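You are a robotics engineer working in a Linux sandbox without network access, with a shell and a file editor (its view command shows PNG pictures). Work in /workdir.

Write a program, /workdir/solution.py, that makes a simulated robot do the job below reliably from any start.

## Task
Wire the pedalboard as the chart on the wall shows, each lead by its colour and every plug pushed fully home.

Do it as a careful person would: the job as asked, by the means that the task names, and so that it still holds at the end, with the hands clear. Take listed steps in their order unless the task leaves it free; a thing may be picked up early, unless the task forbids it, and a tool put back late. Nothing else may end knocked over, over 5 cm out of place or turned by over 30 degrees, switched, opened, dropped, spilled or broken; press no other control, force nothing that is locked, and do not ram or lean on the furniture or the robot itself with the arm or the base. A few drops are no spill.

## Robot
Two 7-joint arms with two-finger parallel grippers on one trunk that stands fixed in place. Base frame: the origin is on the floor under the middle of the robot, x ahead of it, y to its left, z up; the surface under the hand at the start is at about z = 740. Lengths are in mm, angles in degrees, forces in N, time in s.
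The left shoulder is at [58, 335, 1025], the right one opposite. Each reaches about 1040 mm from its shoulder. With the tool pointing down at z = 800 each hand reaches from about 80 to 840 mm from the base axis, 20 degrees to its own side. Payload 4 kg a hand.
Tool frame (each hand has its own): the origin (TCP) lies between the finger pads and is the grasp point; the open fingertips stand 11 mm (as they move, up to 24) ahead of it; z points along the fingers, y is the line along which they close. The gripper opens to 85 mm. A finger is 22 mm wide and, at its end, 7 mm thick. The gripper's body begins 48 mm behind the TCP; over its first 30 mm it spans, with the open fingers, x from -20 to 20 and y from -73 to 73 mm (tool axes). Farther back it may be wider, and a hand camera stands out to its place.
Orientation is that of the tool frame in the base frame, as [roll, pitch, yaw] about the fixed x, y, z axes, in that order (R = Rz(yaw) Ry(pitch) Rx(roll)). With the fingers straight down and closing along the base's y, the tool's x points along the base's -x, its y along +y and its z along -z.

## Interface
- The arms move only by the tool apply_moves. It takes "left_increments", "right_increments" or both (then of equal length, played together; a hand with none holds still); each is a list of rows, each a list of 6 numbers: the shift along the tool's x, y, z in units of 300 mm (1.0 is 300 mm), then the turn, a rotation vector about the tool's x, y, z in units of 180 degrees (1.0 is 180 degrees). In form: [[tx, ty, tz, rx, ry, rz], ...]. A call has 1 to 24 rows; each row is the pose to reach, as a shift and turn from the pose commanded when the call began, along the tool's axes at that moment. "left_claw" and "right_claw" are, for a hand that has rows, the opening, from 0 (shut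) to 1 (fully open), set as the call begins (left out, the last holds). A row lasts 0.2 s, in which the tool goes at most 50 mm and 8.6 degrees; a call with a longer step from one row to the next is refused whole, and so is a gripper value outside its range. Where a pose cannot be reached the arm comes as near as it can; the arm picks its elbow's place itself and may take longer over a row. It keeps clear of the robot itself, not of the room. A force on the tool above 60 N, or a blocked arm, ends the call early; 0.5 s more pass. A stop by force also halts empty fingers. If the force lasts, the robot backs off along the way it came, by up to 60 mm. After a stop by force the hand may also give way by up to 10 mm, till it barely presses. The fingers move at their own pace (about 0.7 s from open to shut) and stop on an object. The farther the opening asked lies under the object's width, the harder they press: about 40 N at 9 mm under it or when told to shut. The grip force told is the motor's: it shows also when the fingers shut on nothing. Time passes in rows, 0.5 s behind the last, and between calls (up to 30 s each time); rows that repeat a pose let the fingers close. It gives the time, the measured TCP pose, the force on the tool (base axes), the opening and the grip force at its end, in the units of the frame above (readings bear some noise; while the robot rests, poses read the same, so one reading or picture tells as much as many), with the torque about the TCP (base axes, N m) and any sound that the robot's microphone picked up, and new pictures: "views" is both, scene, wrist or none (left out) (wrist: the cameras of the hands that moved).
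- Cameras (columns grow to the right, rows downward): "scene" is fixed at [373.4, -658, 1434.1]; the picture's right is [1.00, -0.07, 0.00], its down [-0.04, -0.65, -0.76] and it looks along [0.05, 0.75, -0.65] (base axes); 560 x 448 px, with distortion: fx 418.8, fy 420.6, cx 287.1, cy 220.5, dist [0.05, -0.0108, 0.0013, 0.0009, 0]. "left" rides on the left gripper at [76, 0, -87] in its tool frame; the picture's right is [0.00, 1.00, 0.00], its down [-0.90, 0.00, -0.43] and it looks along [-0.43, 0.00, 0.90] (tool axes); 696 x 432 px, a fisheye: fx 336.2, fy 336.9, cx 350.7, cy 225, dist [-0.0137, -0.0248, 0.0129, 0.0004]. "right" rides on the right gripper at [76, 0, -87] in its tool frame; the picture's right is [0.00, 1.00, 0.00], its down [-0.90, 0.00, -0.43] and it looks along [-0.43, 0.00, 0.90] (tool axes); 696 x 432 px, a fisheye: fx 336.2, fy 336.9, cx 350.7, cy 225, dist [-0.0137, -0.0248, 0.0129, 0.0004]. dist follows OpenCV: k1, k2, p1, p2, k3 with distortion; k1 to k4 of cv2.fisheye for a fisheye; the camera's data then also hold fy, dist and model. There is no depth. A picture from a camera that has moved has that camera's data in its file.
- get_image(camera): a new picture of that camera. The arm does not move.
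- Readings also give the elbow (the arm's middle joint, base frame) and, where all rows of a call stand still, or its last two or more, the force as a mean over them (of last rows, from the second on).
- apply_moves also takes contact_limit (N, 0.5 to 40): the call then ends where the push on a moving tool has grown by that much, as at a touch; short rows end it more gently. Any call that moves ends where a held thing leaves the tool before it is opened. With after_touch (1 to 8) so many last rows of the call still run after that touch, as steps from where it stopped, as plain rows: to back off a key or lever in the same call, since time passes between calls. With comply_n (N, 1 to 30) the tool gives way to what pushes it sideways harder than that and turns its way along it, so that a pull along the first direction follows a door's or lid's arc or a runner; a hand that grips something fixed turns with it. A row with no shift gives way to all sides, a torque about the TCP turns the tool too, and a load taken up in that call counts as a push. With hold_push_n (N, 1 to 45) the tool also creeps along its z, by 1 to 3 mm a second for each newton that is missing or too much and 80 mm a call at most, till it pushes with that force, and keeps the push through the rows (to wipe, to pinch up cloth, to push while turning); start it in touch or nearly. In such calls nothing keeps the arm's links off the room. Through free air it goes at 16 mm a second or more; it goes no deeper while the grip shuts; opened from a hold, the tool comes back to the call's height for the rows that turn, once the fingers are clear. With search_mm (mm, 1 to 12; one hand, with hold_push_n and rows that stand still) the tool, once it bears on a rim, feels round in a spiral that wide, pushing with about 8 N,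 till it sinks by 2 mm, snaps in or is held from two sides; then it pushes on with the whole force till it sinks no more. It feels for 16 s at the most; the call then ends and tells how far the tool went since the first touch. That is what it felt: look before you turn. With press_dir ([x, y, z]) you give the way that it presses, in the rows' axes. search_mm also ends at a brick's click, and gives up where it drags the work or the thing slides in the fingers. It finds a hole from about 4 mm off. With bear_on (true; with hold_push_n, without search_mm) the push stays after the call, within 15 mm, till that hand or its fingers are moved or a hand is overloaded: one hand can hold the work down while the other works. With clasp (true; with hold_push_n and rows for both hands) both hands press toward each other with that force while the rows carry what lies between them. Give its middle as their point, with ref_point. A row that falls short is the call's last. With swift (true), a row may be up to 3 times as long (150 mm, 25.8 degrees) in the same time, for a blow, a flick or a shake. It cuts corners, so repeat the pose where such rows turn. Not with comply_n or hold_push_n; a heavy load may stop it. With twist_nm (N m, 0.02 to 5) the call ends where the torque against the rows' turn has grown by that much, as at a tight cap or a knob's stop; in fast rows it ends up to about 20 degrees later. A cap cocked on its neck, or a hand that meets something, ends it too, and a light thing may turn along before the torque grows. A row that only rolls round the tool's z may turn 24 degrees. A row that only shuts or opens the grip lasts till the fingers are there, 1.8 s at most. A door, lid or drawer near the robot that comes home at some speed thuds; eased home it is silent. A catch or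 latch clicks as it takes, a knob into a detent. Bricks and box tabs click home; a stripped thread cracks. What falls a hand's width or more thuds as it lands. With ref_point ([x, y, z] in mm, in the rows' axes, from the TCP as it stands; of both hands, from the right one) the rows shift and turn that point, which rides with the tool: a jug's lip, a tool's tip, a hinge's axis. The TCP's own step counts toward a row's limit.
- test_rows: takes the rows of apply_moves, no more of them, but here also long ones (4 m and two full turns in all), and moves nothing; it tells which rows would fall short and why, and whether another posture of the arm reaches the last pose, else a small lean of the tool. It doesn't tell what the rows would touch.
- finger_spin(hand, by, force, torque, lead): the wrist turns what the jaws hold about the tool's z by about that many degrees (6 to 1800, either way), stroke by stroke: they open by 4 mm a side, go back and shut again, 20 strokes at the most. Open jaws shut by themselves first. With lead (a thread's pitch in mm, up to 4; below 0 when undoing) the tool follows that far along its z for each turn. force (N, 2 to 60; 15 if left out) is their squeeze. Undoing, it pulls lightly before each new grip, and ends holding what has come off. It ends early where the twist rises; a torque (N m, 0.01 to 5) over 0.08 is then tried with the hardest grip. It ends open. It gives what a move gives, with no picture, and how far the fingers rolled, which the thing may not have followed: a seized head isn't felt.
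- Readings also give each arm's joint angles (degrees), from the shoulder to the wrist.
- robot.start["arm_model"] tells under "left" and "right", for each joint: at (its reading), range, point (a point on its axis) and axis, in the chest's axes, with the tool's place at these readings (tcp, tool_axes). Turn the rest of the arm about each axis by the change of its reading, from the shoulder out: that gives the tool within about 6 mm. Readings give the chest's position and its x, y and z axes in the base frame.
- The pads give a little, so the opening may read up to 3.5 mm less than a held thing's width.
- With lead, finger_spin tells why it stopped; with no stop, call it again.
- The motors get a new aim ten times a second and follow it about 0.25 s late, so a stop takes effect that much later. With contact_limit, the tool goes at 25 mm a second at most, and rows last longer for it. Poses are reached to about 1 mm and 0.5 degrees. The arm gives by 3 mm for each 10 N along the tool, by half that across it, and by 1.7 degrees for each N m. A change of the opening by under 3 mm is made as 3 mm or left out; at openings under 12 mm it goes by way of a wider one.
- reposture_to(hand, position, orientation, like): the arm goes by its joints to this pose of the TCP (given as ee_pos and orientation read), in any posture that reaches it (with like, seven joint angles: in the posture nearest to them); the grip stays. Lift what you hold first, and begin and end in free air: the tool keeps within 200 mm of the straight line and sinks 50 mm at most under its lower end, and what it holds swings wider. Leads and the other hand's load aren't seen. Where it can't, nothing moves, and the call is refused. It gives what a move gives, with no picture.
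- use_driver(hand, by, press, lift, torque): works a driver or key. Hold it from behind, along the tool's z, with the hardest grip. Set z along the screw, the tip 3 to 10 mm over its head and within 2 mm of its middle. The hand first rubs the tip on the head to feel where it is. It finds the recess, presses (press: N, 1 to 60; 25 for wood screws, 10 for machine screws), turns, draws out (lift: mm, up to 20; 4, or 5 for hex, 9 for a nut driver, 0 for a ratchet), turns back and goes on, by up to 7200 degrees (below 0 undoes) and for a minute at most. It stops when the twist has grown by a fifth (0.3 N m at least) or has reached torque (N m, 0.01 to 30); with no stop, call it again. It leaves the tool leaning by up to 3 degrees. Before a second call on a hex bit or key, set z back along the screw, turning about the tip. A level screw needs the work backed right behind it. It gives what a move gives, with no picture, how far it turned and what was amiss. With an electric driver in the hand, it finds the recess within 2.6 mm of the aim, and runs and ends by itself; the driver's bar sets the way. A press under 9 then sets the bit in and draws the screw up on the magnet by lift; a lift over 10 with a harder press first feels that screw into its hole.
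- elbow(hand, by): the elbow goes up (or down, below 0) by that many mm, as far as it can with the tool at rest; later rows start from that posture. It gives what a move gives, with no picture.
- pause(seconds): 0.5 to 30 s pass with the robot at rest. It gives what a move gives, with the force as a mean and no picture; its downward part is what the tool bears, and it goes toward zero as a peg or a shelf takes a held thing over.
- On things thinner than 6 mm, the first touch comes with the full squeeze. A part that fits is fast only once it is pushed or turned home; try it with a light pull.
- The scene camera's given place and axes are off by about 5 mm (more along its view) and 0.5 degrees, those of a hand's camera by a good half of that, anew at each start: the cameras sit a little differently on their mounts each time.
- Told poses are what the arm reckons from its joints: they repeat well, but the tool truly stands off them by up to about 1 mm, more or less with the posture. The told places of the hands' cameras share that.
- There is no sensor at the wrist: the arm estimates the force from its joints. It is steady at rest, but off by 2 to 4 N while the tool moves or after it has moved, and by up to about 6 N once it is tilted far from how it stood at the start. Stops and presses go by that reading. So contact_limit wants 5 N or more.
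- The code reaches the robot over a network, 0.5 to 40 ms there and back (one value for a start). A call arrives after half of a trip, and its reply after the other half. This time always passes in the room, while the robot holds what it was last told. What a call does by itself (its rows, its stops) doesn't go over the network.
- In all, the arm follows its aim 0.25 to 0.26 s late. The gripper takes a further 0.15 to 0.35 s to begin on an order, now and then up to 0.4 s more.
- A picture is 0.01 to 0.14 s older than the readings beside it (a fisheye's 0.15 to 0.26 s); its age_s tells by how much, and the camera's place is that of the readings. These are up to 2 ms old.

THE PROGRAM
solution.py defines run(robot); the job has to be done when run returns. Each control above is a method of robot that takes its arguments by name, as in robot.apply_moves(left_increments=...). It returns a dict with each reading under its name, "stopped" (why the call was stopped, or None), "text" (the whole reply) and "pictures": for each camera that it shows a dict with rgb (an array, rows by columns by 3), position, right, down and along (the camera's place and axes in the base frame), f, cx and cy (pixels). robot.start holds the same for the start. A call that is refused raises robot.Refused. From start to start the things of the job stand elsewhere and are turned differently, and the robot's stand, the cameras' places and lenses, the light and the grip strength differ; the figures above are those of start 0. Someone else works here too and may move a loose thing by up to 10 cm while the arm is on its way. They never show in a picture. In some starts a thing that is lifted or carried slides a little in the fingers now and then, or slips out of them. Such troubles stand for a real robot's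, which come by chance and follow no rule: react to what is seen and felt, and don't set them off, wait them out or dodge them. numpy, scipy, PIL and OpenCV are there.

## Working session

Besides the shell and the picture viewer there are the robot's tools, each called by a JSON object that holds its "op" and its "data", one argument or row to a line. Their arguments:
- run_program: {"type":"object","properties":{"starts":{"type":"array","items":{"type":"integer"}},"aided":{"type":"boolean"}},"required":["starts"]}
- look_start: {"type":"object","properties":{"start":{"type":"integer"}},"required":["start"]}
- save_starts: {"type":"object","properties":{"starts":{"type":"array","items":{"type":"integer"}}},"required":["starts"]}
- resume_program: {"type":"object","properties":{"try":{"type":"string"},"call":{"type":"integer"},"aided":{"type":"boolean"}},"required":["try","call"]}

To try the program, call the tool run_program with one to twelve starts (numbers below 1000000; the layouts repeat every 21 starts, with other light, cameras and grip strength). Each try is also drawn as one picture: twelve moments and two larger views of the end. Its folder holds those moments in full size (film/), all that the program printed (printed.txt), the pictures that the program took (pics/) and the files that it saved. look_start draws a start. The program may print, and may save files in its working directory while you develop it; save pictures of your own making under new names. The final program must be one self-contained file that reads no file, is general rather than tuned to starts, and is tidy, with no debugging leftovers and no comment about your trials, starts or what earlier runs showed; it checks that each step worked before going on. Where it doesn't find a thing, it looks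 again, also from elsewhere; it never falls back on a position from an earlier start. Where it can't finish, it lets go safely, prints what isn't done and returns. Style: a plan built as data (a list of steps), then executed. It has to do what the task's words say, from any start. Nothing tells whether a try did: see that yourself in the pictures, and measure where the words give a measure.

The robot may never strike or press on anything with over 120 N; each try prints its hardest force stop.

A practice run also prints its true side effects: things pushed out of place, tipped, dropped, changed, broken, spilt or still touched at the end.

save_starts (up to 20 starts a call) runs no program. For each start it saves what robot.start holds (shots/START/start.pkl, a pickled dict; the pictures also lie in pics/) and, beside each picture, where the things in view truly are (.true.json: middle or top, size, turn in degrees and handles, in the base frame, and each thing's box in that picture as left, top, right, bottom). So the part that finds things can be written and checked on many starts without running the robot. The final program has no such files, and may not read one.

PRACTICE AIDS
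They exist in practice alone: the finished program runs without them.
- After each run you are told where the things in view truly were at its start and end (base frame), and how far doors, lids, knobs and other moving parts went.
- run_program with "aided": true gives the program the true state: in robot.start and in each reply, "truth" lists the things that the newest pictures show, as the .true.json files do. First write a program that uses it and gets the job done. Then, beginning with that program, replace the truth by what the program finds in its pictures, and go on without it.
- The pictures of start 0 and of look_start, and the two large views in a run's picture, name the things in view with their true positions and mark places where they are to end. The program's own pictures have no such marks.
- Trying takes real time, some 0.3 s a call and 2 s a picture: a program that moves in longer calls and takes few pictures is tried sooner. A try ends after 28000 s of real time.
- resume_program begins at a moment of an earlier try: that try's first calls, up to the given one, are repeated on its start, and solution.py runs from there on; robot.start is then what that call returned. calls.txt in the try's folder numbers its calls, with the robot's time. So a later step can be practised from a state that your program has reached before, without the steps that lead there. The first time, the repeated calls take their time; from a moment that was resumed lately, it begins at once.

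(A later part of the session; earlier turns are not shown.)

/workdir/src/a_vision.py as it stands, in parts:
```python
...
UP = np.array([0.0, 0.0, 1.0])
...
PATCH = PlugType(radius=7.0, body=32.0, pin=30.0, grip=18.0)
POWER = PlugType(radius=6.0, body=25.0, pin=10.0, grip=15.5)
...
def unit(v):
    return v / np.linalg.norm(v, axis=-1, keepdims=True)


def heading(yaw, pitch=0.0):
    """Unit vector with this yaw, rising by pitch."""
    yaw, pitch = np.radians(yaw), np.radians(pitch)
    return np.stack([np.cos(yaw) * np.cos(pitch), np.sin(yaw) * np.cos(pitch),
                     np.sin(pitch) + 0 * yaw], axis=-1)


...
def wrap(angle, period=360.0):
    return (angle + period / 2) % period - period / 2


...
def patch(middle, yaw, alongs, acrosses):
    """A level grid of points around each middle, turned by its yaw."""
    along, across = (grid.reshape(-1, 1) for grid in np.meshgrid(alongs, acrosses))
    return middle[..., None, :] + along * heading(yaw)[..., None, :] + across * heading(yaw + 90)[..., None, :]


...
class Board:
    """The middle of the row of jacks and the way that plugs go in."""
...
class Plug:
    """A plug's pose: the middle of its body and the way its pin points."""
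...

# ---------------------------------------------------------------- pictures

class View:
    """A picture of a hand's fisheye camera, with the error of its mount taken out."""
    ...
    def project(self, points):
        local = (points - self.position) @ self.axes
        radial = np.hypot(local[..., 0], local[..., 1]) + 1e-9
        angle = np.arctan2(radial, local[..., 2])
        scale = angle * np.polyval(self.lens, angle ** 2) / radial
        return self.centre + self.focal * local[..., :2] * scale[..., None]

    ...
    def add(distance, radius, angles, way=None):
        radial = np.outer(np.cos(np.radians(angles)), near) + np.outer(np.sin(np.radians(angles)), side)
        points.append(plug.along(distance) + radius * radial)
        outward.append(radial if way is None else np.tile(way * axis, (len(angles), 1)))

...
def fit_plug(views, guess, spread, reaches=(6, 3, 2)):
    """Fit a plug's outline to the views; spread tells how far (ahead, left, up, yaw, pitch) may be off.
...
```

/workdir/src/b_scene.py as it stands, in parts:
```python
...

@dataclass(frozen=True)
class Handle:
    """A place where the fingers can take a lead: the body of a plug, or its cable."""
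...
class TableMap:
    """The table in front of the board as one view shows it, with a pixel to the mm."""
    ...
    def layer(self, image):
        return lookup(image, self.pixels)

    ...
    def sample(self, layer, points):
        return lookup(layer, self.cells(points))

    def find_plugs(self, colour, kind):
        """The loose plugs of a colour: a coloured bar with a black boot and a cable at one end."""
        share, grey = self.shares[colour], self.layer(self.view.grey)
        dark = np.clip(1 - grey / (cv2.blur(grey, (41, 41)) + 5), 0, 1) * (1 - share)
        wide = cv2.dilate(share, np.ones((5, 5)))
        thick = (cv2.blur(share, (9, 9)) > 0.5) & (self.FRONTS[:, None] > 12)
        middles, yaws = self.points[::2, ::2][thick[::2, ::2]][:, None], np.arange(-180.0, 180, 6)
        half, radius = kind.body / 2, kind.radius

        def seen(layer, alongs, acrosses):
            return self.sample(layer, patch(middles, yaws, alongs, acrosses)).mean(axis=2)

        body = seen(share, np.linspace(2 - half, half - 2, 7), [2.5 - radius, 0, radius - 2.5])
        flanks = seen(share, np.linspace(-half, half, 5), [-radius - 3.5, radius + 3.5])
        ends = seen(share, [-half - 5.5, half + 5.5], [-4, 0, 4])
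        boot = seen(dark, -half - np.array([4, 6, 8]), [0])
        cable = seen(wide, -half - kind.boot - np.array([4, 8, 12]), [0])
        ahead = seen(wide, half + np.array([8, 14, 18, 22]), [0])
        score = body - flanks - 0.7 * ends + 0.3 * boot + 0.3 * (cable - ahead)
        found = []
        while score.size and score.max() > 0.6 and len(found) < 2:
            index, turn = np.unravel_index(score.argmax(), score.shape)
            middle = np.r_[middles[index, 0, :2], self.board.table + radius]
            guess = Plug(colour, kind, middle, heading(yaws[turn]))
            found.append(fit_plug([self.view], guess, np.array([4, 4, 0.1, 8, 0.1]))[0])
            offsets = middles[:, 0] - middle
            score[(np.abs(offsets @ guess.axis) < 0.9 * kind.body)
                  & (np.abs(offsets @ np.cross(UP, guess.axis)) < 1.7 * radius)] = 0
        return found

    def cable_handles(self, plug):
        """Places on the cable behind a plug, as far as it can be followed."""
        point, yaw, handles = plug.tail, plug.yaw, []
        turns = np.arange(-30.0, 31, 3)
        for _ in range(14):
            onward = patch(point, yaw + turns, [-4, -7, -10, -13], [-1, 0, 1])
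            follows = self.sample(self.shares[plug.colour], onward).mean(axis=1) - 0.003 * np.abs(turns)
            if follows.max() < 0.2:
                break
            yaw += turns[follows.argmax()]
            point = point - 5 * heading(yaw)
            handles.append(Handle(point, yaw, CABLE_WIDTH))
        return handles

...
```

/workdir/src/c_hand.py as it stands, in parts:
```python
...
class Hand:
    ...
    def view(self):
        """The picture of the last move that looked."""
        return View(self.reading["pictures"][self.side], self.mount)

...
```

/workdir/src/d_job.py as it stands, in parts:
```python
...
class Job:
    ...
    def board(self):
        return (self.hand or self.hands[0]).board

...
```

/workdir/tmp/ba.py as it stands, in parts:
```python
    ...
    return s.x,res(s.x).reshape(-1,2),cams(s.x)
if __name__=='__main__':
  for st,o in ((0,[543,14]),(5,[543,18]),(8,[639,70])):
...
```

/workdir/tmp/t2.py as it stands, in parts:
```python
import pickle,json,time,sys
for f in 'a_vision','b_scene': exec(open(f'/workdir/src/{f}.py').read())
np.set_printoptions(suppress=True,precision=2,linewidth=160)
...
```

```bash
cd /workdir; wc -l src/*; head -130 runs/011_start0/log.txt | cut -c1-210; tail -1 runs/011_start0/log.txt
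```

```text
  289 src/a_vision.py
  268 src/b_scene.py
  121 src/c_hand.py
  448 src/d_job.py
   36 src/z_dev.py
 1162 total
[0 0s] STEP find the pedalboard
[0 0s] STEP calibrate the left camera
[10 26s] STEP calibrate the right camera
[20 54s] STEP read the chart
[21 59s] STEP find the leads
[24 70s] STEP plug the orange lead into POWER 9V
[26 75s] handles [0. 0. 0. 0. 0. 0. 0. 0. 0. 0. 0. 0. 0. 0. 0.] direct True plug [422.8  43.3 746.2] -22.95 spot [419.1  38.8 746.2]
[29 83s]    truth orange [  2.4  -0.3 -18.6] -23.0 90
[29 83s] took 0.18 11.5
[29 83s] hold 3.38 3.4 0.55
[31 87s]    truth orange [  3.3   0.9 -18.9] 0.0 90
[31 87s] lineup slid -0.21 q 0.58 pitch -1.4 aside 0.34 plug lateral -0.45 hole [0.  0.2 0.1]
[33 90s]   push 2.0 gap 5.7 F 6.4 None [-5.7  0.3 -0.4] [179.9, -0.4, 179.9]
[34 91s]   push -2.0 gap 5.4 F 12.1 None [-5.4  0.3 -0.5] [179.6, -0.2, 179.8]
[35 92s]   push -6.0 gap 2.9 F 15.1 None [-2.9  0.2 -0. ] [179.5, -0.6, 179.7]
[36 93s]   push -10.0 gap -1.4 F 12.2 snap [ 1.4  0.3 -0.2] [179.8, -0.2, -180.0]
[37 94s]   push -14.0 gap -1.5 F 17.2 None [ 1.5  0.3 -0.1] [179.4, -0.4, 179.8]
[38 96s]   push -18.0 gap -1.9 F 25.3 None [ 1.9  0.2 -0.2] [179.2, -0.9, 179.7]
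[39 97s]   push -22.0 gap -3.3 F 28.4 None [ 3.3 -0.1 -1.1] [179.1, -0.9, 179.8]
[40 98s]   push -26.0 gap -5.6 F 31.9 None [ 5.6 -0.  -1.7] [179.1, -1.0, 179.6]
[41 99s]   push -30.0 gap -5.6 F 37.7 None [ 5.6 -0.  -1.8] [178.9, -0.8, 179.6]
[45 105s] gap POWER 9V 0.34
[45 105s] STEP plug the orange lead into FUZZ DC
[47 110s] handles [ 94. 357. 377. 362. 354. 361.] direct False plug [448.4 100.2 746.2] -160.5 spot [449.1  43.8 746.2]
[50 118s]    truth orange [ 26.6   9.5 -18.3] 17.0 89
[50 118s] took -0.02 6.5
[59 139s] handles [ 58. 455. 463. 431. 372. 319.] direct False plug [456.9  46.4 746.2] -8.55 spot [ 449.1 -116.2  746.2]
[62 147s] SETBACK the fingers shut on nothing
[64 150s] STEP plug the orange lead into FUZZ DC
[66 155s] handles [197. 276. 240. 246. 279. 309. 303. 275. 686. 564. 517. 500.   0.   0.   0.] direct False plug [422.4  57.8 746.2] 165.03 spot [ 449.1 -111.2  746.2]
[69 163s] took 0.48 2.4
[78 182s] handles [ 54. 258. 258. 273. 302. 340. 298. 160.  46.   0.   0.   0.   0.   0.   0.] direct False plug [ 475.6 -130.4  746. ] 44.96 spot [ 449.1 -106.2  746.2]
[81 192s]    truth purple [  0.3 -27.8 -18.2] 23.0 90
[81 192s] took 0.15 2.9
[89 209s] handles [ 56. 254. 253. 253. 261. 275. 255. 223. 175.  78.   1.   0.   0.   0.   0.] direct False plug [ 456.3 -119.9  746. ] 13.58 spot [449.6 -80.3 746.1]
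[92 219s] took 0.05 2.4
[95 223s]   !! stopped in row 3 (right hand): the force on the tool changed by as much as was asked; the commanded pose now lies on the row's line, as far along as the tool got None
[99 233s] handles [  0.   0.   0.   0.   4.   9.   8.   3.   0.   0.  75. 189. 260. 320. 368.] direct True plug [449.3 -77.5 746. ] 15.63 spot [ 449.5 -130.3  746.1]
[102 240s]    truth orange [  2.4   0.5 -18.4] 16.0 91
[102 240s] took 0.15 12.0
[102 240s] hold 3.83 3.54 0.79
[104 244s]    truth orange [  2.6   0.1 -18.4] 0.0 91
[104 244s] lineup slid 0.27 q 0.58 pitch -0.64 aside 0.02 plug lateral -0.31 hole [-0. -0.  0.]
[106 248s]   push 2.0 gap 5.5 F 8.5 None [-5.5  0.6 -1.2] [-179.9, -0.4, 179.6]
[107 249s]   push -2.0 gap 4.0 F 12.4 None [-4.   0.5 -0.8] [-179.8, -0.8, 179.8]
[108 250s]   push -6.0 gap 3.0 F 17.2 None [-3.   0.7 -0.9] [-179.5, -0.6, 179.9]
[109 251s]   push -10.0 gap -1.3 F 15.1 snap [ 1.3  0.7 -1.2] [-179.6, -0.1, 179.8]
[110 252s]   push -14.0 gap -1.4 F 21.3 None [ 1.4  0.7 -1. ] [-179.4, -0.5, 179.9]
[111 253s]   push -18.0 gap -1.6 F 27.3 None [ 1.6  0.8 -0.9] [-179.3, -0.9, -179.9]
[116 264s] gap FUZZ DC -0.03
[116 264s] STEP plug the green lead into FUZZ OUT
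[120 281s] handles [144.   0.   0.   0.   0.   0.   0.   0.   0.   0.   0.   0.   0.   0.   0.] direct False plug [369.2  -4.9 747.2] 41.95 spot [ 369.6 -100.2  747.1]
[122 286s]   !! stopped in row 16 (left hand): the force on the tool changed by as much as was asked; the commanded pose now lies on the row's line, as far along as the tool got None
[123 288s] took 0.18 6.8
[126 294s]   !! stopped in row 3 (left hand): the force on the tool changed by as much as was asked; the commanded pose now lies on the row's line, as far along as the tool got None
[132 312s] handles [  0.  20.  90. 180. 256. 296. 307. 304. 231. 146.  71.  43.  13.   0.   0.] direct True plug [382.4 -46.6 747.2] 52.01 spot [379.7 -45.2 747.1]
[135 320s]    truth green  [  6.5   9.1 -17.6] 52.0 90
[135 320s] took 0.08 13.7
[135 320s] hold 1.74 1.4 0.45
[137 325s]    truth green  [ 10.5   0.6 -17.7] 0.0 91
[137 325s] lineup slid -0.61 q 0.52 pitch -4.81 aside 0.56 plug lateral -0.02 hole [0.  0.2 0.1]
[139 328s]   push 22.0 gap 21.1 F 0 None [-21.1  -0.3  -1. ] [179.9, 0.0, -180.0]
[140 329s]   push 18.0 gap 18.2 F 0.7 None [-18.2  -0.2  -1. ] [179.8, 0.0, -180.0]
[141 330s]   push 14.0 gap 15.7 F 5.5 None [-15.7  -0.3  -1. ] [179.7, -0.2, -179.9]
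[142 331s]   push 10.0 gap 11.0 F 1.9 None [-11.   -0.1  -0.6] [179.8, -0.3, -179.9]
[143 332s]   push 6.0 gap 9.5 F 7.4 None [-9.5 -0.2 -0.8] [179.7, -0.3, -179.9]
[144 333s]   push 2.0 gap 8.0 F 12.4 None [-8.  -0.3 -0.3] [179.6, -0.7, -180.0]
[145 335s]   push -2.0 gap 2.2 F 7.3 None [-2.2  0.2 -0.8] [179.8, 0.0, 179.6]
[146 336s]   push -6.0 gap -1.9 F 8.6 snap [ 1.9 -0.2 -0.8] [179.6, -0.1, 179.7]
[147 337s]   push -10.0 gap -2.2 F 15.1 None [ 2.2 -0.2 -0.6] [179.5, -0.5, 179.6]
[148 338s]   push -14.0 gap -2.3 F 21.7 None [ 2.3 -0.3 -0.6] [179.4, -0.6, 179.6]
[149 339s]   push -18.0 gap -2.4 F 28.6 None [ 2.4 -0.4 -0.7] [179.2, -0.6, 179.6]
[153 345s] gap FUZZ OUT -1.16
[153 345s] STEP plug the green lead into ECHO IN
[156 356s] handles [527. 493. 481. 465. 457. 451. 424. 443. 410.] direct False plug [ 504.6 -320.3  747. ] -0.98 spot [ 449.5 -150.3  747.1]
[158 361s]   !! stopped in row 13 (right hand): the force on the tool changed by as much as was asked; the commanded pose now lies on the row's line, as far along as the tool got None
[158 361s] SETBACK the fingers met something on the way down
[160 363s] STEP plug the green lead into ECHO IN
[162 370s] handles [  0.   4.   0.   0.   0.   0.   9.  37.  72. 104. 139. 189. 310. 397. 445.] direct True plug [454.5 -64.7 747. ] -73.14 spot [449.6 -70.3 747.1]
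[165 377s]    truth green  [  2.7  -7.7 -17.1] -77.0 82
[165 377s] took -0.05 13.7
[165 377s] hold 1.43 1.97 0.61
[167 382s]    truth green  [  7.8  -0.3 -17.6] -4.0 82
[167 382s] lineup slid -0.19 q 0.58 pitch 0.82 aside 0.4 plug lateral -0.22 hole [-0.  -0.2 -0.1]
[169 385s]   push 22.0 gap 24.4 F 6.0 None [-24.4  -0.1  -0.1] [179.8, -0.3, 179.8]
[170 386s]   push 18.0 gap 24.3 F 14.0 None [-24.3  -0.2   0. ] [-179.9, -0.4, -180.0]
[171 387s]   push 14.0 gap 24.2 F 21.2 None [-24.2  -0.3   0.2] [-179.9, -0.7, -179.9]
[172 388s]   push 10.0 gap 24.2 F 27.7 None [-24.2  -0.2   0.1] [-179.9, -0.5, 180.0]
[173 389s]   push 6.0 gap 24.0 F 34.5 None [-24.   -0.3   0. ] [-179.7, -0.7, -179.7]
[174 390s]   push 2.0 gap 20.9 F 35.5 None [-20.9  -0.5  -0.8] [-179.7, -0.6, -179.6]
[175 392s]   push -2.0 gap 15.1 F 31.6 None [-15.1  -0.4  -0.2] [-179.8, -0.3, -179.6]
[176 393s]   push -6.0 gap 9.1 F 27.6 None [-9.1  0.2  0.7] [-179.8, -0.1, -179.7]
[177 394s]   push -10.0 gap 5.4 F 28.6 None [-5.4  0.9  0.6] [-179.8, -0.1, -179.6]
[178 395s]   push -14.0 gap 4.1 F 33.4 None [-4.1  1.3  0.8] [-179.8, -0.7, -179.5]
[179 396s]   push -18.0 gap -7.1 F 22.0 None [7.1 2.1 2.1] [180.0, 0.2, -179.7]
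[180 397s]   push -22.0 gap -7.2 F 30.0 None [7.2 2.2 1.8] [179.9, -0.1, -179.8]
[184 403s] gap ECHO IN None
[184 403s] SETBACK the plug is not home in ECHO IN
[184 403s] STEP plug the green lead into ECHO IN
[185 405s] gap ECHO IN None
[187 410s] handles [500. 504. 500. 500. 500. 500. 500. 500. 500. 500. 500.   0.   0.   2.  12.] direct False plug [499.6 -70.  747. ] -36.55 spot [ 449.6 -125.3  747.1]
[190 418s] SETBACK the fingers shut on nothing
[192 421s] STEP plug the green lead into ECHO IN
[193 424s] gap ECHO IN None
[195 430s] handles [500. 503. 500. 500. 500. 500. 500. 500. 500. 500. 500.   0.   4.  15.  35.] direct False plug [499.2 -69.  747. ] -38.16 spot [ 449.6 -125.3  747.1]
[198 438s] SETBACK the fingers shut on nothing
[200 441s] STEP plug the green lead into ECHO IN
[201 444s] gap ECHO IN None
[203 449s] handles [500. 504. 500. 500. 500. 500. 500. 500. 500. 500. 503.  16.  36.  64. 100.] direct False plug [497.7 -65.5 747. ] -39.14 spot [ 449.6 -120.3  747.1]
[206 456s] SETBACK the fingers shut on nothing
[208 460s] STEP plug the green lead into ECHO IN
[209 462s] gap ECHO IN None
[211 468s] handles [500. 502. 500. 500. 500. 500. 500. 500. 500. 510.  46. 118. 218. 315. 415.] direct False plug [495.  -60.8 747. ] -40.21 spot [ 449.6 -110.3  747.1]
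[214 476s] SETBACK the fingers shut on nothing
[216 478s] STEP plug the purple lead into POWER 18V
[218 484s] handles [0. 0. 0. 0. 0. 0. 0. 0. 0. 0. 0. 0. 0. 0. 0.] direct True plug [ 427.4 -200.9  746. ] 12.35 spot [ 429.5 -180.3  746.1]
[221 492s]    truth purple [  2.    0.6 -18.2] 12.0 90
[221 492s] took 0.05 12.0
[221 492s] hold 2.68 2.56 0.58
[223 496s]    truth purple [  2.1   0.1 -18.6] 0.0 90
[223 496s] lineup slid 0.09 q 0.7 pitch -1.23 aside 0.0 plug lateral -1.05 hole None
[225 500s]   push 2.0 gap 5.4 F 5.2 None [-5.4 -0.1 -0.2] [179.8, -0.7, -179.8]
[226 501s]   push -2.0 gap 3.8 F 8.3 None [-3.8  0.4 -0.2] [180.0, -0.4, -180.0]
[227 502s]   push -6.0 gap 2.5 F 14.2 None [-2.5  0.2 -0.3] [-179.9, -0.8, -179.9]
[228 503s]   push -10.0 gap -1.8 F 14.7 snap [ 1.8  0.1 -0.6] [180.0, -0.4, -179.8]
[229 504s]   push -14.0 gap -1.9 F 21.9 None [ 1.9  0.2 -0.5] [-180.0, -0.7, -179.7]
[230 505s]   push -18.0 gap -2.1 F 27.6 None [ 2.1  0.2 -0.7] [-179.9, -0.6, -179.7]
[234 511s] gap POWER 18V -0.23
[234 511s] STEP plug the purple lead into ECHO DC
[236 517s] handles [0. 0. 0. 0. 0. 0. 0. 0. 0. 0. 0. 0. 0. 0. 0.] direct True plug [ 455.  -228.7  746. ] -48.27 spot [ 449.4 -220.3  746.1]
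[719 1629s] END real 1809.08 {'left': (array([ 2.6, -3.2,  3.7,  0.2,  0.4, -0.1]), array([539.1,  13.8, 783.7]), np.float64(-0.010104853749545882)), 'right': (array([ 1.1,  1.4, -1.5, -0.6,  0.1,  0.2]), array([539.7,  14.6, 783.6]), np.float64(-0.07451293689855269))}
```

```bash
cd /workdir && cat > tmp/dv.py <<'E'
import pickle,json,time,sys
for f in 'a_vision','b_scene': exec(open(f'/workdir/src/{f}.py').read())
np.set_printoptions(suppress=True,precision=1,linewidth=160)
KINDS=dict(yellow=PATCH,green=PATCH,orange=POWER,purple=POWER)
def load(run):
    import glob
    D=pickle.load(open(glob.glob(f'/workdir/runs/{run}*/log.pkl')[0],'rb')); out={}
    for e in D['pics']:
        for side,p in e['reply']['pictures'].items():
            m,mid,yaw=D['cal'][side]; out[e['n']]=(View(p,m),Board(mid,yaw),e['reply'],side)
    return out
def overlay(v,b,n,det=True):
    im=np.ascontiguousarray((255*(v.picture['rgb']/255.)**.75).astype(np.uint8))
    if det:
        t=TableMap(v,b,KINDS)
        for c,ps in t.plugs.items():
            for p in ps:
                a,z=v.project(np.array([p.tail,p.tip])).astype(int).tolist()
                cv2.circle(im,z,3,(255,0,0),1); cv2.circle(im,a,2,(0,255,255),1)
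                for h in t.cable_handles(p): cv2.circle(im,v.project(h.point).astype(int).tolist(),1,(255,255,255),-1)
    im=np.ascontiguousarray(im[::-1,::-1]); cv2.putText(im,str(n),(5,22),0,.8,(255,255,0),2)
    return im
def sheet(ims,nc,f='/workdir/tmp/a.png',sc=1):
    ims=list(ims)
    while len(ims)%nc: ims.append(ims[0]*0)
    im=np.vstack([np.hstack(ims[i:i+nc]) for i in range(0,len(ims),nc)])
    if sc!=1: im=cv2.resize(im,None,fx=sc,fy=sc,interpolation=cv2.INTER_AREA if sc<1 else cv2.INTER_CUBIC)
    cv2.imwrite(f,im[:,:,::-1])
if __name__=='__main__':
    P=load(sys.argv[1]); ns=[int(a) for a in sys.argv[2:]]
    if not ns: print(list(P))
    else:
        ns=[max(k for k in P if k<=n) for n in ns]
        sheet([overlay(*P[n][:2],n) for n in ns],2 if len(ns)<=4 else 3,sc=1 if len(ns)<=4 else .75)
E
python tmp/dv.py 011 | cut -c1-400; python tmp/dv.py 011 26 46 47 58 59 66 78 120 156
```

```text
[2, 3, 4, 5, 6, 7, 8, 9, 10, 12, 13, 14, 15, 16, 17, 18, 19, 20, 21, 22, 24, 25, 26, 29, 31, 45, 46, 47, 50, 58, 59, 62, 65, 66, 69, 75, 77, 78, 81, 87, 88, 89, 92, 98, 99, 102, 104, 116, 118, 120, 123, 130, 132, 135, 137, 153, 155, 156, 161, 162, 165, 167, 184, 185, 186, 187, 190, 193, 194, 195, 198, 201, 202, 203, 206, 209, 210, 211, 214, 217, 218, 221, 223, 234, 235, 236, 239, 241, 252, 254, 25
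```

View /workdir/tmp/a.png

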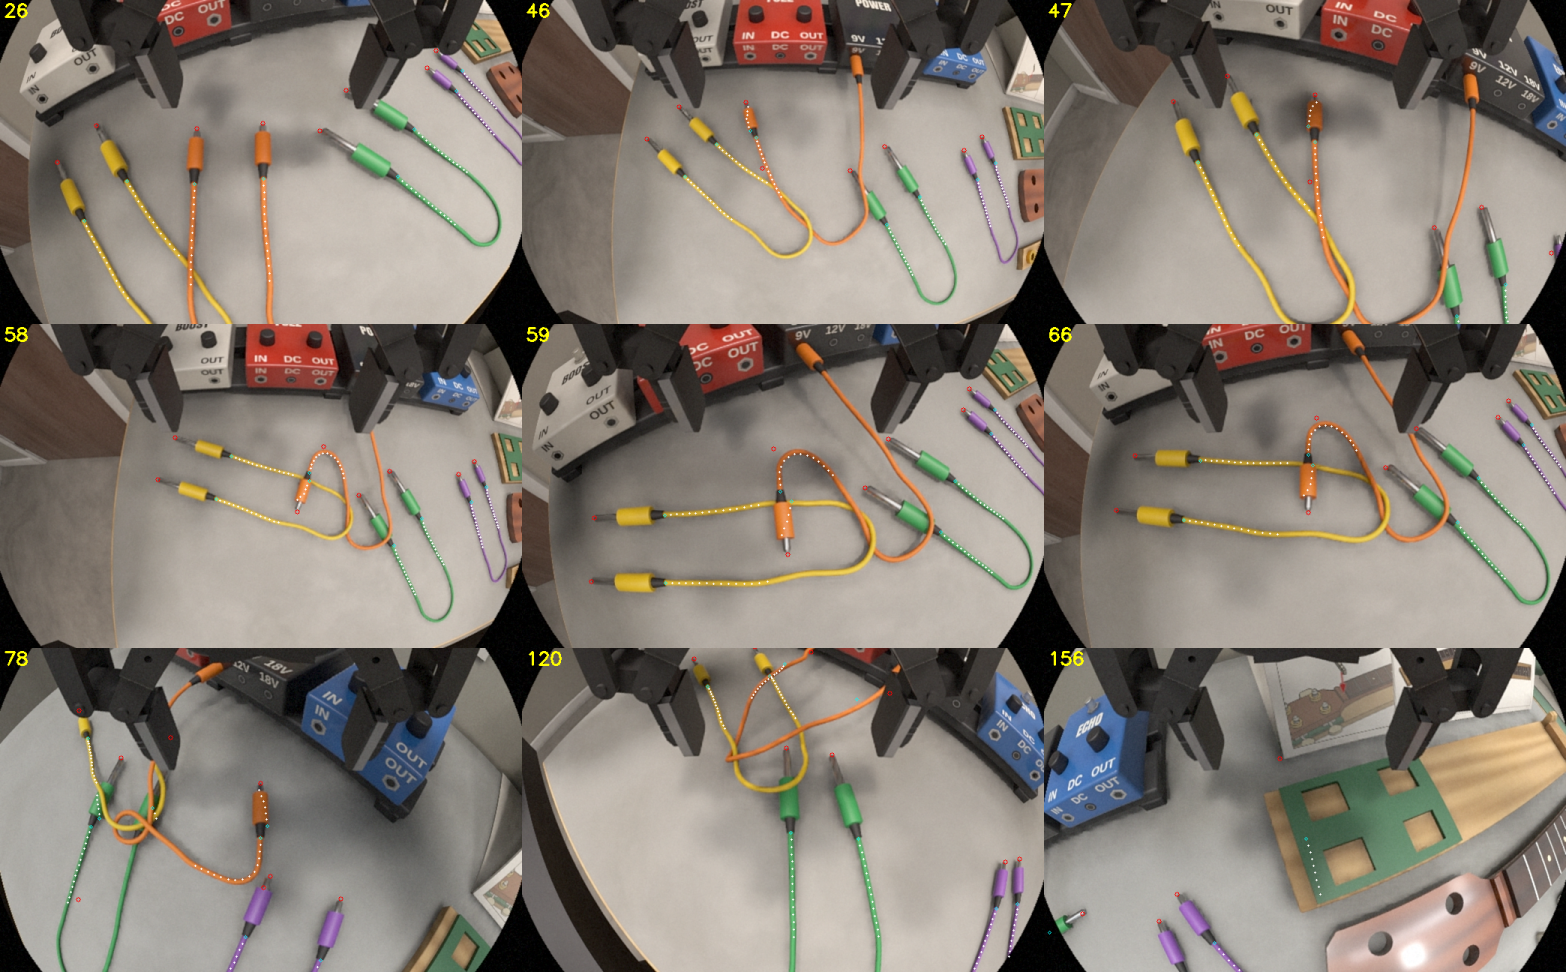

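```bash
cd /workdir && python - <<'E'
s=open('src/b_scene.py').read()
a=s.index('    def find_plugs'); b=s.index('    def cable_handles')
s=s[:a]+'''    def find_plugs(self, colour, kind):
        """The loose plugs of a colour: a thick bar with a bare pin before it, a black boot and a thin cable behind."""
        share, grey = self.shares[colour], self.layer(self.view.grey)
        plain = np.clip(2 - self.layer(self.view.saturation) / 0.14, 0, 1)
        dark = np.clip(2 - 2 * grey / (cv2.blur(grey, (31, 31)) + 5), 0, 1) * (1 - share)
        solid = cv2.morphologyEx(share, cv2.MORPH_OPEN, cv2.getStructuringElement(cv2.MORPH_ELLIPSE, (9, 9)))
        thin = cv2.dilate(share - solid, np.ones((5, 5)))
        thick = (cv2.blur(solid, (11, 11)) > 0.3) & (self.FRONTS[:, None] > 12)
        middles, yaws = self.points[::2, ::2][thick[::2, ::2]][:, None], np.arange(-180.0, 180, 6)
        half, radius = kind.body / 2, kind.radius

        def seen(layer, alongs, acrosses):
            return self.sample(layer, patch(middles, yaws, alongs, acrosses)).mean(axis=2)

        body = seen((share + solid) / 2, np.linspace(2 - half, half - 2, 7), [1.8 - radius, 0, radius - 1.8])
        flanks = seen(np.maximum(solid, 0.4 * (1 - plain)), np.linspace(-half, half, 5), [-radius - 4, radius + 4])
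        ends = seen(solid, [-half - 13, -half - 6, half + 6], [-4, 0, 4])
        boot = seen(dark, -half - np.array([4, 6, 8]), [0])
        cable = seen(thin, -half - kind.boot - np.array([4, 8, 12]), [0])
        pin = seen(plain, half + np.linspace(5, kind.pin + 8, 6), [-1, 1])
        score = body - flanks - ends + 0.3 * (boot + cable + pin)
        found = []
        while score.size and score.max() > PLUG_SCORE and len(found) < 2:
            index, turn = np.unravel_index(score.argmax(), score.shape)
            middle = np.r_[middles[index, 0, :2], self.board.table + radius]
            guess = Plug(colour, kind, middle, heading(yaws[turn]))
            found.append(fit_plug([self.view], guess, np.array([4, 4, 0.1, 8, 0.1]))[0])
            DEBUG.append((found[-1], score.max(), [f[index, turn] for f in (body, flanks, ends, boot, cable, pin)]))
            offsets = middles[:, 0] - middle
            score[(np.abs(offsets @ guess.axis) < 0.9 * kind.body)
                  & (np.abs(offsets @ np.cross(UP, guess.axis)) < 1.7 * radius)] = 0
        return found

'''+s[b:]
s=s.replace('''@dataclass(frozen=True)
class Handle:''','''PLUG_SCORE = 0.6
DEBUG = []


@dataclass(frozen=True)
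class Handle:''')
open('src/b_scene.py','w').write(s)
E
cat > tmp/t3.py <<'E'
exec(open('/workdir/tmp/dv.py').read().split("if __name__")[0])
np.set_printoptions(precision=2)
rows=[]
for run in sys.argv[1:]:
  P=load(run)
  for n,(v,b,rep,side) in P.items():
    if rep[side+'_grip_width']<80 or n<22 or rep[side+'_ee_pos'][2]<820 or abs(rep[side+'_ee_pos'][2]-845)<3: continue
    T=rep['truth']; T=T['things'] if isinstance(T,dict) else T
    T=[t for t in T if 'plug' in t['name'] and t['centre'][2]<770]
    DEBUG.clear(); TableMap(v,b,KINDS); hit=set()
    for p,s,f in DEBUG:
        cen=(p.tip+p.tail)/2
        d=[(np.linalg.norm((cen-t['centre'])[:2]),abs(wrap(p.yaw-t['yaw']-90)),i) for i,t in enumerate(T) if t['name'].startswith(p.colour)]
        d=min(d) if d else (999,0,-1); ok=d[0]<12 and d[1]<20
        if ok: hit.add(d[2])
        ang=np.degrees(np.arccos(-unit(p.middle-v.position)[2]))
        rows.append((run,n,p.colour,ok,s,d[0],d[1],ang,np.array(f)))
    for i,t in enumerate(T):
        if i not in hit:
            ang=np.degrees(np.arccos(-unit(np.array(t['centre'])-v.position)[2])); uv=v.project(np.array(t['centre']))
            if ang<45 and 25<uv[1]<270: print('miss',run,n,t['name'],t['centre'],t['tilt'],int(ang),uv.astype(int))
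print('true low'); 
for r in sorted([r for r in rows if r[3] and r[7]<48],key=lambda r:r[4])[:14]: print(r[:3],'%.2f d%.1f y%.0f a%.0f'%r[4:8],r[8])
print('false high')
for r in sorted([r for r in rows if not r[3]],key=lambda r:-r[4])[:22]: print(r[:3],'%.2f d%.1f y%.0f a%.0f'%r[4:8],r[8])
t=np.array([r[4:8] for r in rows if r[3] and r[7]<40]); print(len(t),np.percentile(t,[5,50,95],axis=0))
E
time python tmp/t3.py 011
```

```text
miss 011 77 green patch plug [417.0, -65.0, 747.0] 90 39 [486 262]
miss 011 78 green patch plug [417.0, -65.0, 747.0] 90 35 [493 224]
miss 011 87 green patch plug [398.0, -33.0, 747.0] 90 23 [482 167]
miss 011 88 green patch plug [398.0, -33.0, 747.0] 90 33 [506 200]
miss 011 89 green patch plug [398.0, -33.0, 747.0] 90 31 [519 159]
miss 011 264 yellow patch plug [449.0, 90.0, 747.0] 90 21 [274 240]
miss 011 265 yellow patch plug [501.0, 151.0, 747.0] 90 36 [213 248]
miss 011 265 yellow patch plug [449.0, 90.0, 747.0] 90 21 [340 206]
miss 011 286 yellow patch plug [416.0, 145.0, 753.0] 97 16 [280 201]
miss 011 286 yellow patch plug [421.0, 186.0, 747.0] 90 12 [333 206]
miss 011 287 yellow patch plug [416.0, 145.0, 753.0] 97 29 [347 253]
miss 011 287 yellow patch plug [421.0, 186.0, 747.0] 90 33 [417 260]
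miss 011 298 yellow patch plug [378.0, 89.0, 747.0] 90 17 [249 153]
miss 011 298 yellow patch plug [393.0, 178.0, 747.0] 90 6 [362 171]
miss 011 299 yellow patch plug [378.0, 89.0, 747.0] 90 29 [346 247]
miss 011 299 yellow patch plug [393.0, 178.0, 747.0] 90 36 [499 231]
miss 011 322 yellow patch plug [427.0, 207.0, 747.0] 90 19 [433 212]
miss 011 323 yellow patch plug [427.0, 207.0, 747.0] 90 29 [341 246]
miss 011 332 yellow patch plug [437.0, 235.0, 747.0] 90 17 [395 225]
miss 011 333 yellow patch plug [437.0, 235.0, 747.0] 90 28 [343 247]
miss 011 342 yellow patch plug [443.0, 236.0, 747.0] 90 16 [367 232]
miss 011 349 yellow patch plug [438.0, 244.0, 747.0] 90 16 [373 226]
miss 011 356 yellow patch plug [432.0, 251.0, 747.0] 90 14 [376 219]
miss 011 357 yellow patch plug [432.0, 251.0, 747.0] 90 28 [344 246]
miss 011 366 yellow patch plug [403.0, 268.0, 747.0] 90 11 [391 182]
miss 011 373 yellow patch plug [396.0, 273.0, 747.0] 90 8 [383 173]
miss 011 380 yellow patch plug [389.0, 278.0, 747.0] 90 8 [388 165]
miss 011 387 yellow patch plug [380.0, 283.0, 747.0] 90 8 [396 154]
miss 011 398 yellow patch plug [373.0, 286.0, 747.0] 90 8 [400 143]
miss 011 405 yellow patch plug [385.0, 279.0, 747.0] 90 8 [390 160]
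miss 011 412 yellow patch plug [383.0, 280.0, 747.0] 90 8 [391 157]
miss 011 420 yellow patch plug [373.0, 286.0, 747.0] 90 8 [400 144]
miss 011 428 yellow patch plug [365.0, 290.0, 747.0] 90 9 [404 133]
miss 011 436 yellow patch plug [356.0, 293.0, 747.0] 90 10 [408 122]
miss 011 438 yellow patch plug [356.0, 293.0, 747.0] 90 28 [344 243]
miss 011 447 yellow patch plug [408.0, 257.0, 747.0] 90 9 [362 188]
miss 011 455 yellow patch plug [416.0, 247.0, 747.0] 90 32 [529 201]
miss 011 456 yellow patch plug [416.0, 247.0, 747.0] 90 43 [601  35]
miss 011 463 yellow patch plug [416.0, 247.0, 747.0] 90 32 [531 201]
miss 011 465 yellow patch plug [416.0, 247.0, 747.0] 90 44 [607  25]
miss 011 471 yellow patch plug [416.0, 248.0, 747.0] 90 32 [531 201]
miss 011 472 yellow patch plug [416.0, 248.0, 747.0] 90 43 [601  30]
miss 011 479 yellow patch plug [416.0, 248.0, 747.0] 90 32 [533 201]
miss 011 486 yellow patch plug [416.0, 248.0, 747.0] 90 29 [511 201]
miss 011 488 yellow patch plug [416.0, 248.0, 747.0] 90 44 [608  26]
miss 011 494 yellow patch plug [416.0, 249.0, 747.0] 90 33 [531 201]
miss 011 503 yellow patch plug [416.0, 249.0, 747.0] 90 44 [601 192]
miss 011 532 yellow patch plug [416.0, 249.0, 747.0] 90 26 [489 200]
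miss 011 539 yellow patch plug [408.0, 257.0, 747.0] 90 10 [379 188]
miss 011 546 yellow patch plug [401.0, 263.0, 747.0] 90 9 [382 179]
miss 011 553 yellow patch plug [392.0, 269.0, 747.0] 90 8 [384 168]
miss 011 560 yellow patch plug [385.0, 273.0, 747.0] 90 7 [384 159]
miss 011 568 yellow patch plug [378.0, 276.0, 747.0] 90 6 [387 151]
miss 011 577 yellow patch plug [382.0, 275.0, 747.0] 90 38 [571 166]
miss 011 591 yellow patch plug [383.0, 275.0, 747.0] 90 28 [517 162]
miss 011 604 yellow patch plug [382.0, 275.0, 747.0] 90 40 [585 168]
miss 011 614 yellow patch plug [383.0, 275.0, 747.0] 90 40 [587 170]
miss 011 629 yellow patch plug [382.0, 275.0, 747.0] 90 39 [581 168]
miss 011 648 yellow patch plug [382.0, 275.0, 747.0] 90 40 [587 168]
miss 011 676 yellow patch plug [382.0, 275.0, 747.0] 90 40 [584 168]
miss 011 686 yellow patch plug [383.0, 274.0, 747.0] 90 41 [591 168]
true low
('011', 265, 'orange') 0.88 d2.6 y14 a27 [0.35 0.13 0.   0.6  0.58 1.  ]
('011', 98, 'green') 0.99 d1.4 y1 a24 [0.39 0.12 0.   0.58 0.99 0.83]
('011', 75, 'green') 1.05 d2.8 y2 a27 [0.53 0.2  0.   0.79 0.9  0.72]
('011', 99, 'green') 1.06 d0.8 y1 a29 [0.37 0.16 0.   0.96 1.   0.9 ]
('011', 78, 'green') 1.23 d0.6 y1 a44 [0.51 0.09 0.   0.7  0.99 1.  ]
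('011', 235, 'green') 1.28 d1.6 y1 a37 [0.49 0.07 0.   0.86 0.97 1.  ]
('011', 47, 'green') 1.35 d0.1 y4 a33 [0.66 0.04 0.   0.85 0.66 0.92]
('011', 342, 'orange') 1.35 d1.4 y2 a33 [0.48 0.   0.   0.92 1.   1.  ]
('011', 349, 'orange') 1.36 d1.2 y3 a33 [0.46 0.   0.   1.   1.   1.  ]
('011', 75, 'green') 1.39 d1.2 y2 a18 [0.57 0.07 0.   0.98 1.   1.  ]
('011', 77, 'green') 1.40 d1.3 y5 a46 [0.61 0.09 0.   0.93 1.   1.  ]
('011', 65, 'green') 1.41 d1.2 y2 a18 [0.62 0.11 0.   0.98 1.   0.99]
('011', 356, 'orange') 1.41 d1.1 y2 a34 [0.57 0.   0.   0.84 0.98 1.  ]
('011', 118, 'green') 1.42 d0.8 y2 a4 [0.6  0.03 0.   1.   1.   0.83]
false high
('011', 287, 'yellow') 1.89 d1.2 y180 a31 [0.99 0.   0.   1.   1.   1.  ]
('011', 299, 'yellow') 1.89 d0.5 y178 a35 [1.   0.   0.   0.99 1.   1.  ]
('011', 299, 'yellow') 1.89 d1.9 y179 a27 [0.99 0.   0.   1.   1.   1.  ]
('011', 333, 'yellow') 1.89 d0.6 y180 a26 [0.99 0.   0.   1.   1.   1.  ]
('011', 322, 'yellow') 1.88 d0.7 y180 a18 [0.98 0.   0.   1.   1.   1.  ]
('011', 533, 'yellow') 1.88 d0.8 y180 a36 [0.99 0.   0.   1.   1.   0.96]
('011', 437, 'yellow') 1.88 d1.4 y178 a36 [0.98 0.   0.   1.   1.   0.99]
('011', 323, 'yellow') 1.88 d1.4 y180 a27 [0.98 0.   0.   1.   1.   1.  ]
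('011', 570, 'yellow') 1.88 d1.3 y179 a36 [0.98 0.   0.   1.   1.   1.  ]
('011', 494, 'yellow') 1.87 d0.6 y177 a32 [0.99 0.   0.   0.99 1.   0.97]
('011', 648, 'yellow') 1.87 d0.9 y177 a40 [0.98 0.   0.   1.   0.99 1.  ]
('011', 438, 'yellow') 1.87 d1.4 y179 a26 [0.97 0.   0.   1.   1.   1.  ]
('011', 343, 'yellow') 1.87 d1.3 y180 a36 [0.97 0.   0.   1.   1.   1.  ]
('011', 357, 'yellow') 1.87 d1.5 y180 a26 [0.98 0.   0.   0.98 1.   0.98]
('011', 463, 'yellow') 1.87 d0.4 y177 a32 [0.99 0.   0.   0.95 0.99 1.  ]
('011', 479, 'yellow') 1.87 d0.4 y178 a32 [0.99 0.   0.   1.   0.96 0.97]
('011', 332, 'yellow') 1.87 d0.9 y180 a15 [0.97 0.   0.   0.99 1.   1.  ]
('011', 540, 'yellow') 1.87 d1.0 y179 a35 [0.98 0.   0.   1.   1.   0.95]
('011', 614, 'yellow') 1.87 d1.6 y177 a40 [0.99 0.   0.01 1.   0.97 0.99]
('011', 486, 'yellow') 1.86 d0.2 y178 a28 [0.98 0.   0.   0.93 1.   1.  ]
('011', 532, 'yellow') 1.86 d0.6 y178 a25 [0.98 0.   0.   1.   1.   0.94]
('011', 350, 'yellow') 1.86 d1.1 y180 a36 [0.97 0.   0.   0.98 1.   1.  ]
213 [[ 1.42  0.45  0.07 10.68]
 [ 1.84  1.27  0.75 27.9 ]
 [ 1.89  4.54  6.81 38.69]]
real	1m13.648s
user	1m12.452s
sys	0m1.392s
```

```bash
cd /workdir && sed -i "s/abs(wrap(p.yaw-t\['yaw'\]-90))/abs(wrap(p.yaw-t['yaw']-90,180))/; s/d\[0\]<12 and/d[0]<(12 if p.kind is PATCH else 7) and/" tmp/t3.py && python tmp/t3.py 011 | cut -c1-120; python tmp/dv.py 011 162 167 184 187 265 323 357 387 614
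```

```text
miss 011 77 green patch plug [417.0, -65.0, 747.0] 90 39 [486 262]
miss 011 78 green patch plug [417.0, -65.0, 747.0] 90 35 [493 224]
miss 011 87 green patch plug [398.0, -33.0, 747.0] 90 23 [482 167]
miss 011 88 green patch plug [398.0, -33.0, 747.0] 90 33 [506 200]
miss 011 89 green patch plug [398.0, -33.0, 747.0] 90 31 [519 159]
true low
('011', 265, 'orange') 0.88 d2.6 y14 a27 [0.35 0.13 0.   0.6  0.58 1.  ]
('011', 98, 'green') 0.99 d1.4 y1 a24 [0.39 0.12 0.   0.58 0.99 0.83]
('011', 75, 'green') 1.05 d2.8 y2 a27 [0.53 0.2  0.   0.79 0.9  0.72]
('011', 99, 'green') 1.06 d0.8 y1 a29 [0.37 0.16 0.   0.96 1.   0.9 ]
('011', 78, 'green') 1.23 d0.6 y1 a44 [0.51 0.09 0.   0.7  0.99 1.  ]
('011', 235, 'green') 1.28 d1.6 y1 a37 [0.49 0.07 0.   0.86 0.97 1.  ]
('011', 495, 'yellow') 1.32 d9.7 y0 a43 [0.75 0.03 0.   1.   0.   1.  ]
('011', 47, 'green') 1.35 d0.1 y4 a33 [0.66 0.04 0.   0.85 0.66 0.92]
('011', 496, 'yellow') 1.35 d1.6 y3 a43 [0.77 0.02 0.   1.   0.   1.  ]
('011', 342, 'orange') 1.35 d1.4 y2 a33 [0.48 0.   0.   0.92 1.   1.  ]
('011', 349, 'orange') 1.36 d1.2 y3 a33 [0.46 0.   0.   1.   1.   1.  ]
('011', 457, 'yellow') 1.38 d7.9 y1 a44 [0.81 0.03 0.   1.   0.   1.  ]
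('011', 473, 'yellow') 1.38 d7.2 y0 a44 [0.81 0.03 0.   1.   0.   1.  ]
('011', 75, 'green') 1.39 d1.2 y2 a18 [0.57 0.07 0.   0.98 1.   1.  ]
false high
('011', 276, 'orange') 1.55 d289.4 y1 a16 [0.9  0.   0.   1.   1.   0.17]
('011', 688, 'yellow') 1.28 d35.0 y18 a63 [0.81 0.02 0.05 0.94 0.   0.87]
('011', 481, 'orange') 1.17 d281.2 y86 a62 [0.89 0.11 0.13 0.86 0.   0.88]
('011', 456, 'purple') 1.15 d999.0 y0 a63 [0.61 0.06 0.08 0.97 0.33 0.99]
('011', 666, 'yellow') 1.14 d147.4 y62 a58 [0.47 0.02 0.11 0.8  0.98 0.91]
('011', 488, 'purple') 1.14 d999.0 y0 a63 [0.6  0.04 0.1  0.97 0.31 0.98]
('011', 638, 'yellow') 1.14 d138.8 y56 a59 [0.44 0.06 0.09 0.82 0.98 0.97]
('011', 594, 'yellow') 1.14 d160.9 y77 a59 [0.55 0.14 0.01 0.92 0.51 1.  ]
('011', 472, 'purple') 1.14 d999.0 y0 a64 [0.61 0.06 0.1  0.96 0.33 0.99]
('011', 465, 'purple') 1.13 d999.0 y0 a63 [0.57 0.06 0.07 0.97 0.33 1.  ]
('011', 496, 'purple') 1.13 d999.0 y0 a64 [0.63 0.01 0.16 0.98 0.33 0.9 ]
('011', 47, 'purple') 1.13 d4.7 y81 a58 [0.53 0.   0.   1.   0.   1.  ]
('011', 618, 'yellow') 1.12 d162.5 y75 a56 [0.47 0.05 0.02 0.92 0.47 1.  ]
('011', 457, 'purple') 1.12 d999.0 y0 a64 [0.62 0.02 0.15 0.97 0.31 0.96]
('011', 688, 'yellow') 1.12 d162.1 y72 a58 [0.53 0.08 0.07 0.96 0.54 0.98]
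('011', 276, 'green') 1.11 d87.5 y10 a44 [0.33 0.06 0.   0.8  0.99 1.  ]
('011', 495, 'purple') 1.11 d999.0 y0 a64 [0.59 0.05 0.11 0.91 0.33 0.98]
('011', 473, 'purple') 1.10 d999.0 y0 a64 [0.61 0.01 0.16 0.97 0.32 0.91]
('011', 473, 'purple') 1.10 d999.0 y0 a54 [0.43 0.04 0.03 0.9  0.56 1.  ]
('011', 495, 'purple') 1.10 d999.0 y0 a55 [0.44 0.04 0.01 0.83 0.57 1.  ]
('011', 666, 'yellow') 1.10 d161.6 y72 a59 [0.6  0.01 0.07 1.   0.   0.92]
('011', 457, 'purple') 1.09 d999.0 y0 a54 [0.42 0.04 0.02 0.89 0.53 1.  ]
288 [[ 1.48  0.43  0.05  6.15]
 [ 1.84  1.21  0.74 28.18]
 [ 1.89  4.31  5.75 38.7 ]]
```

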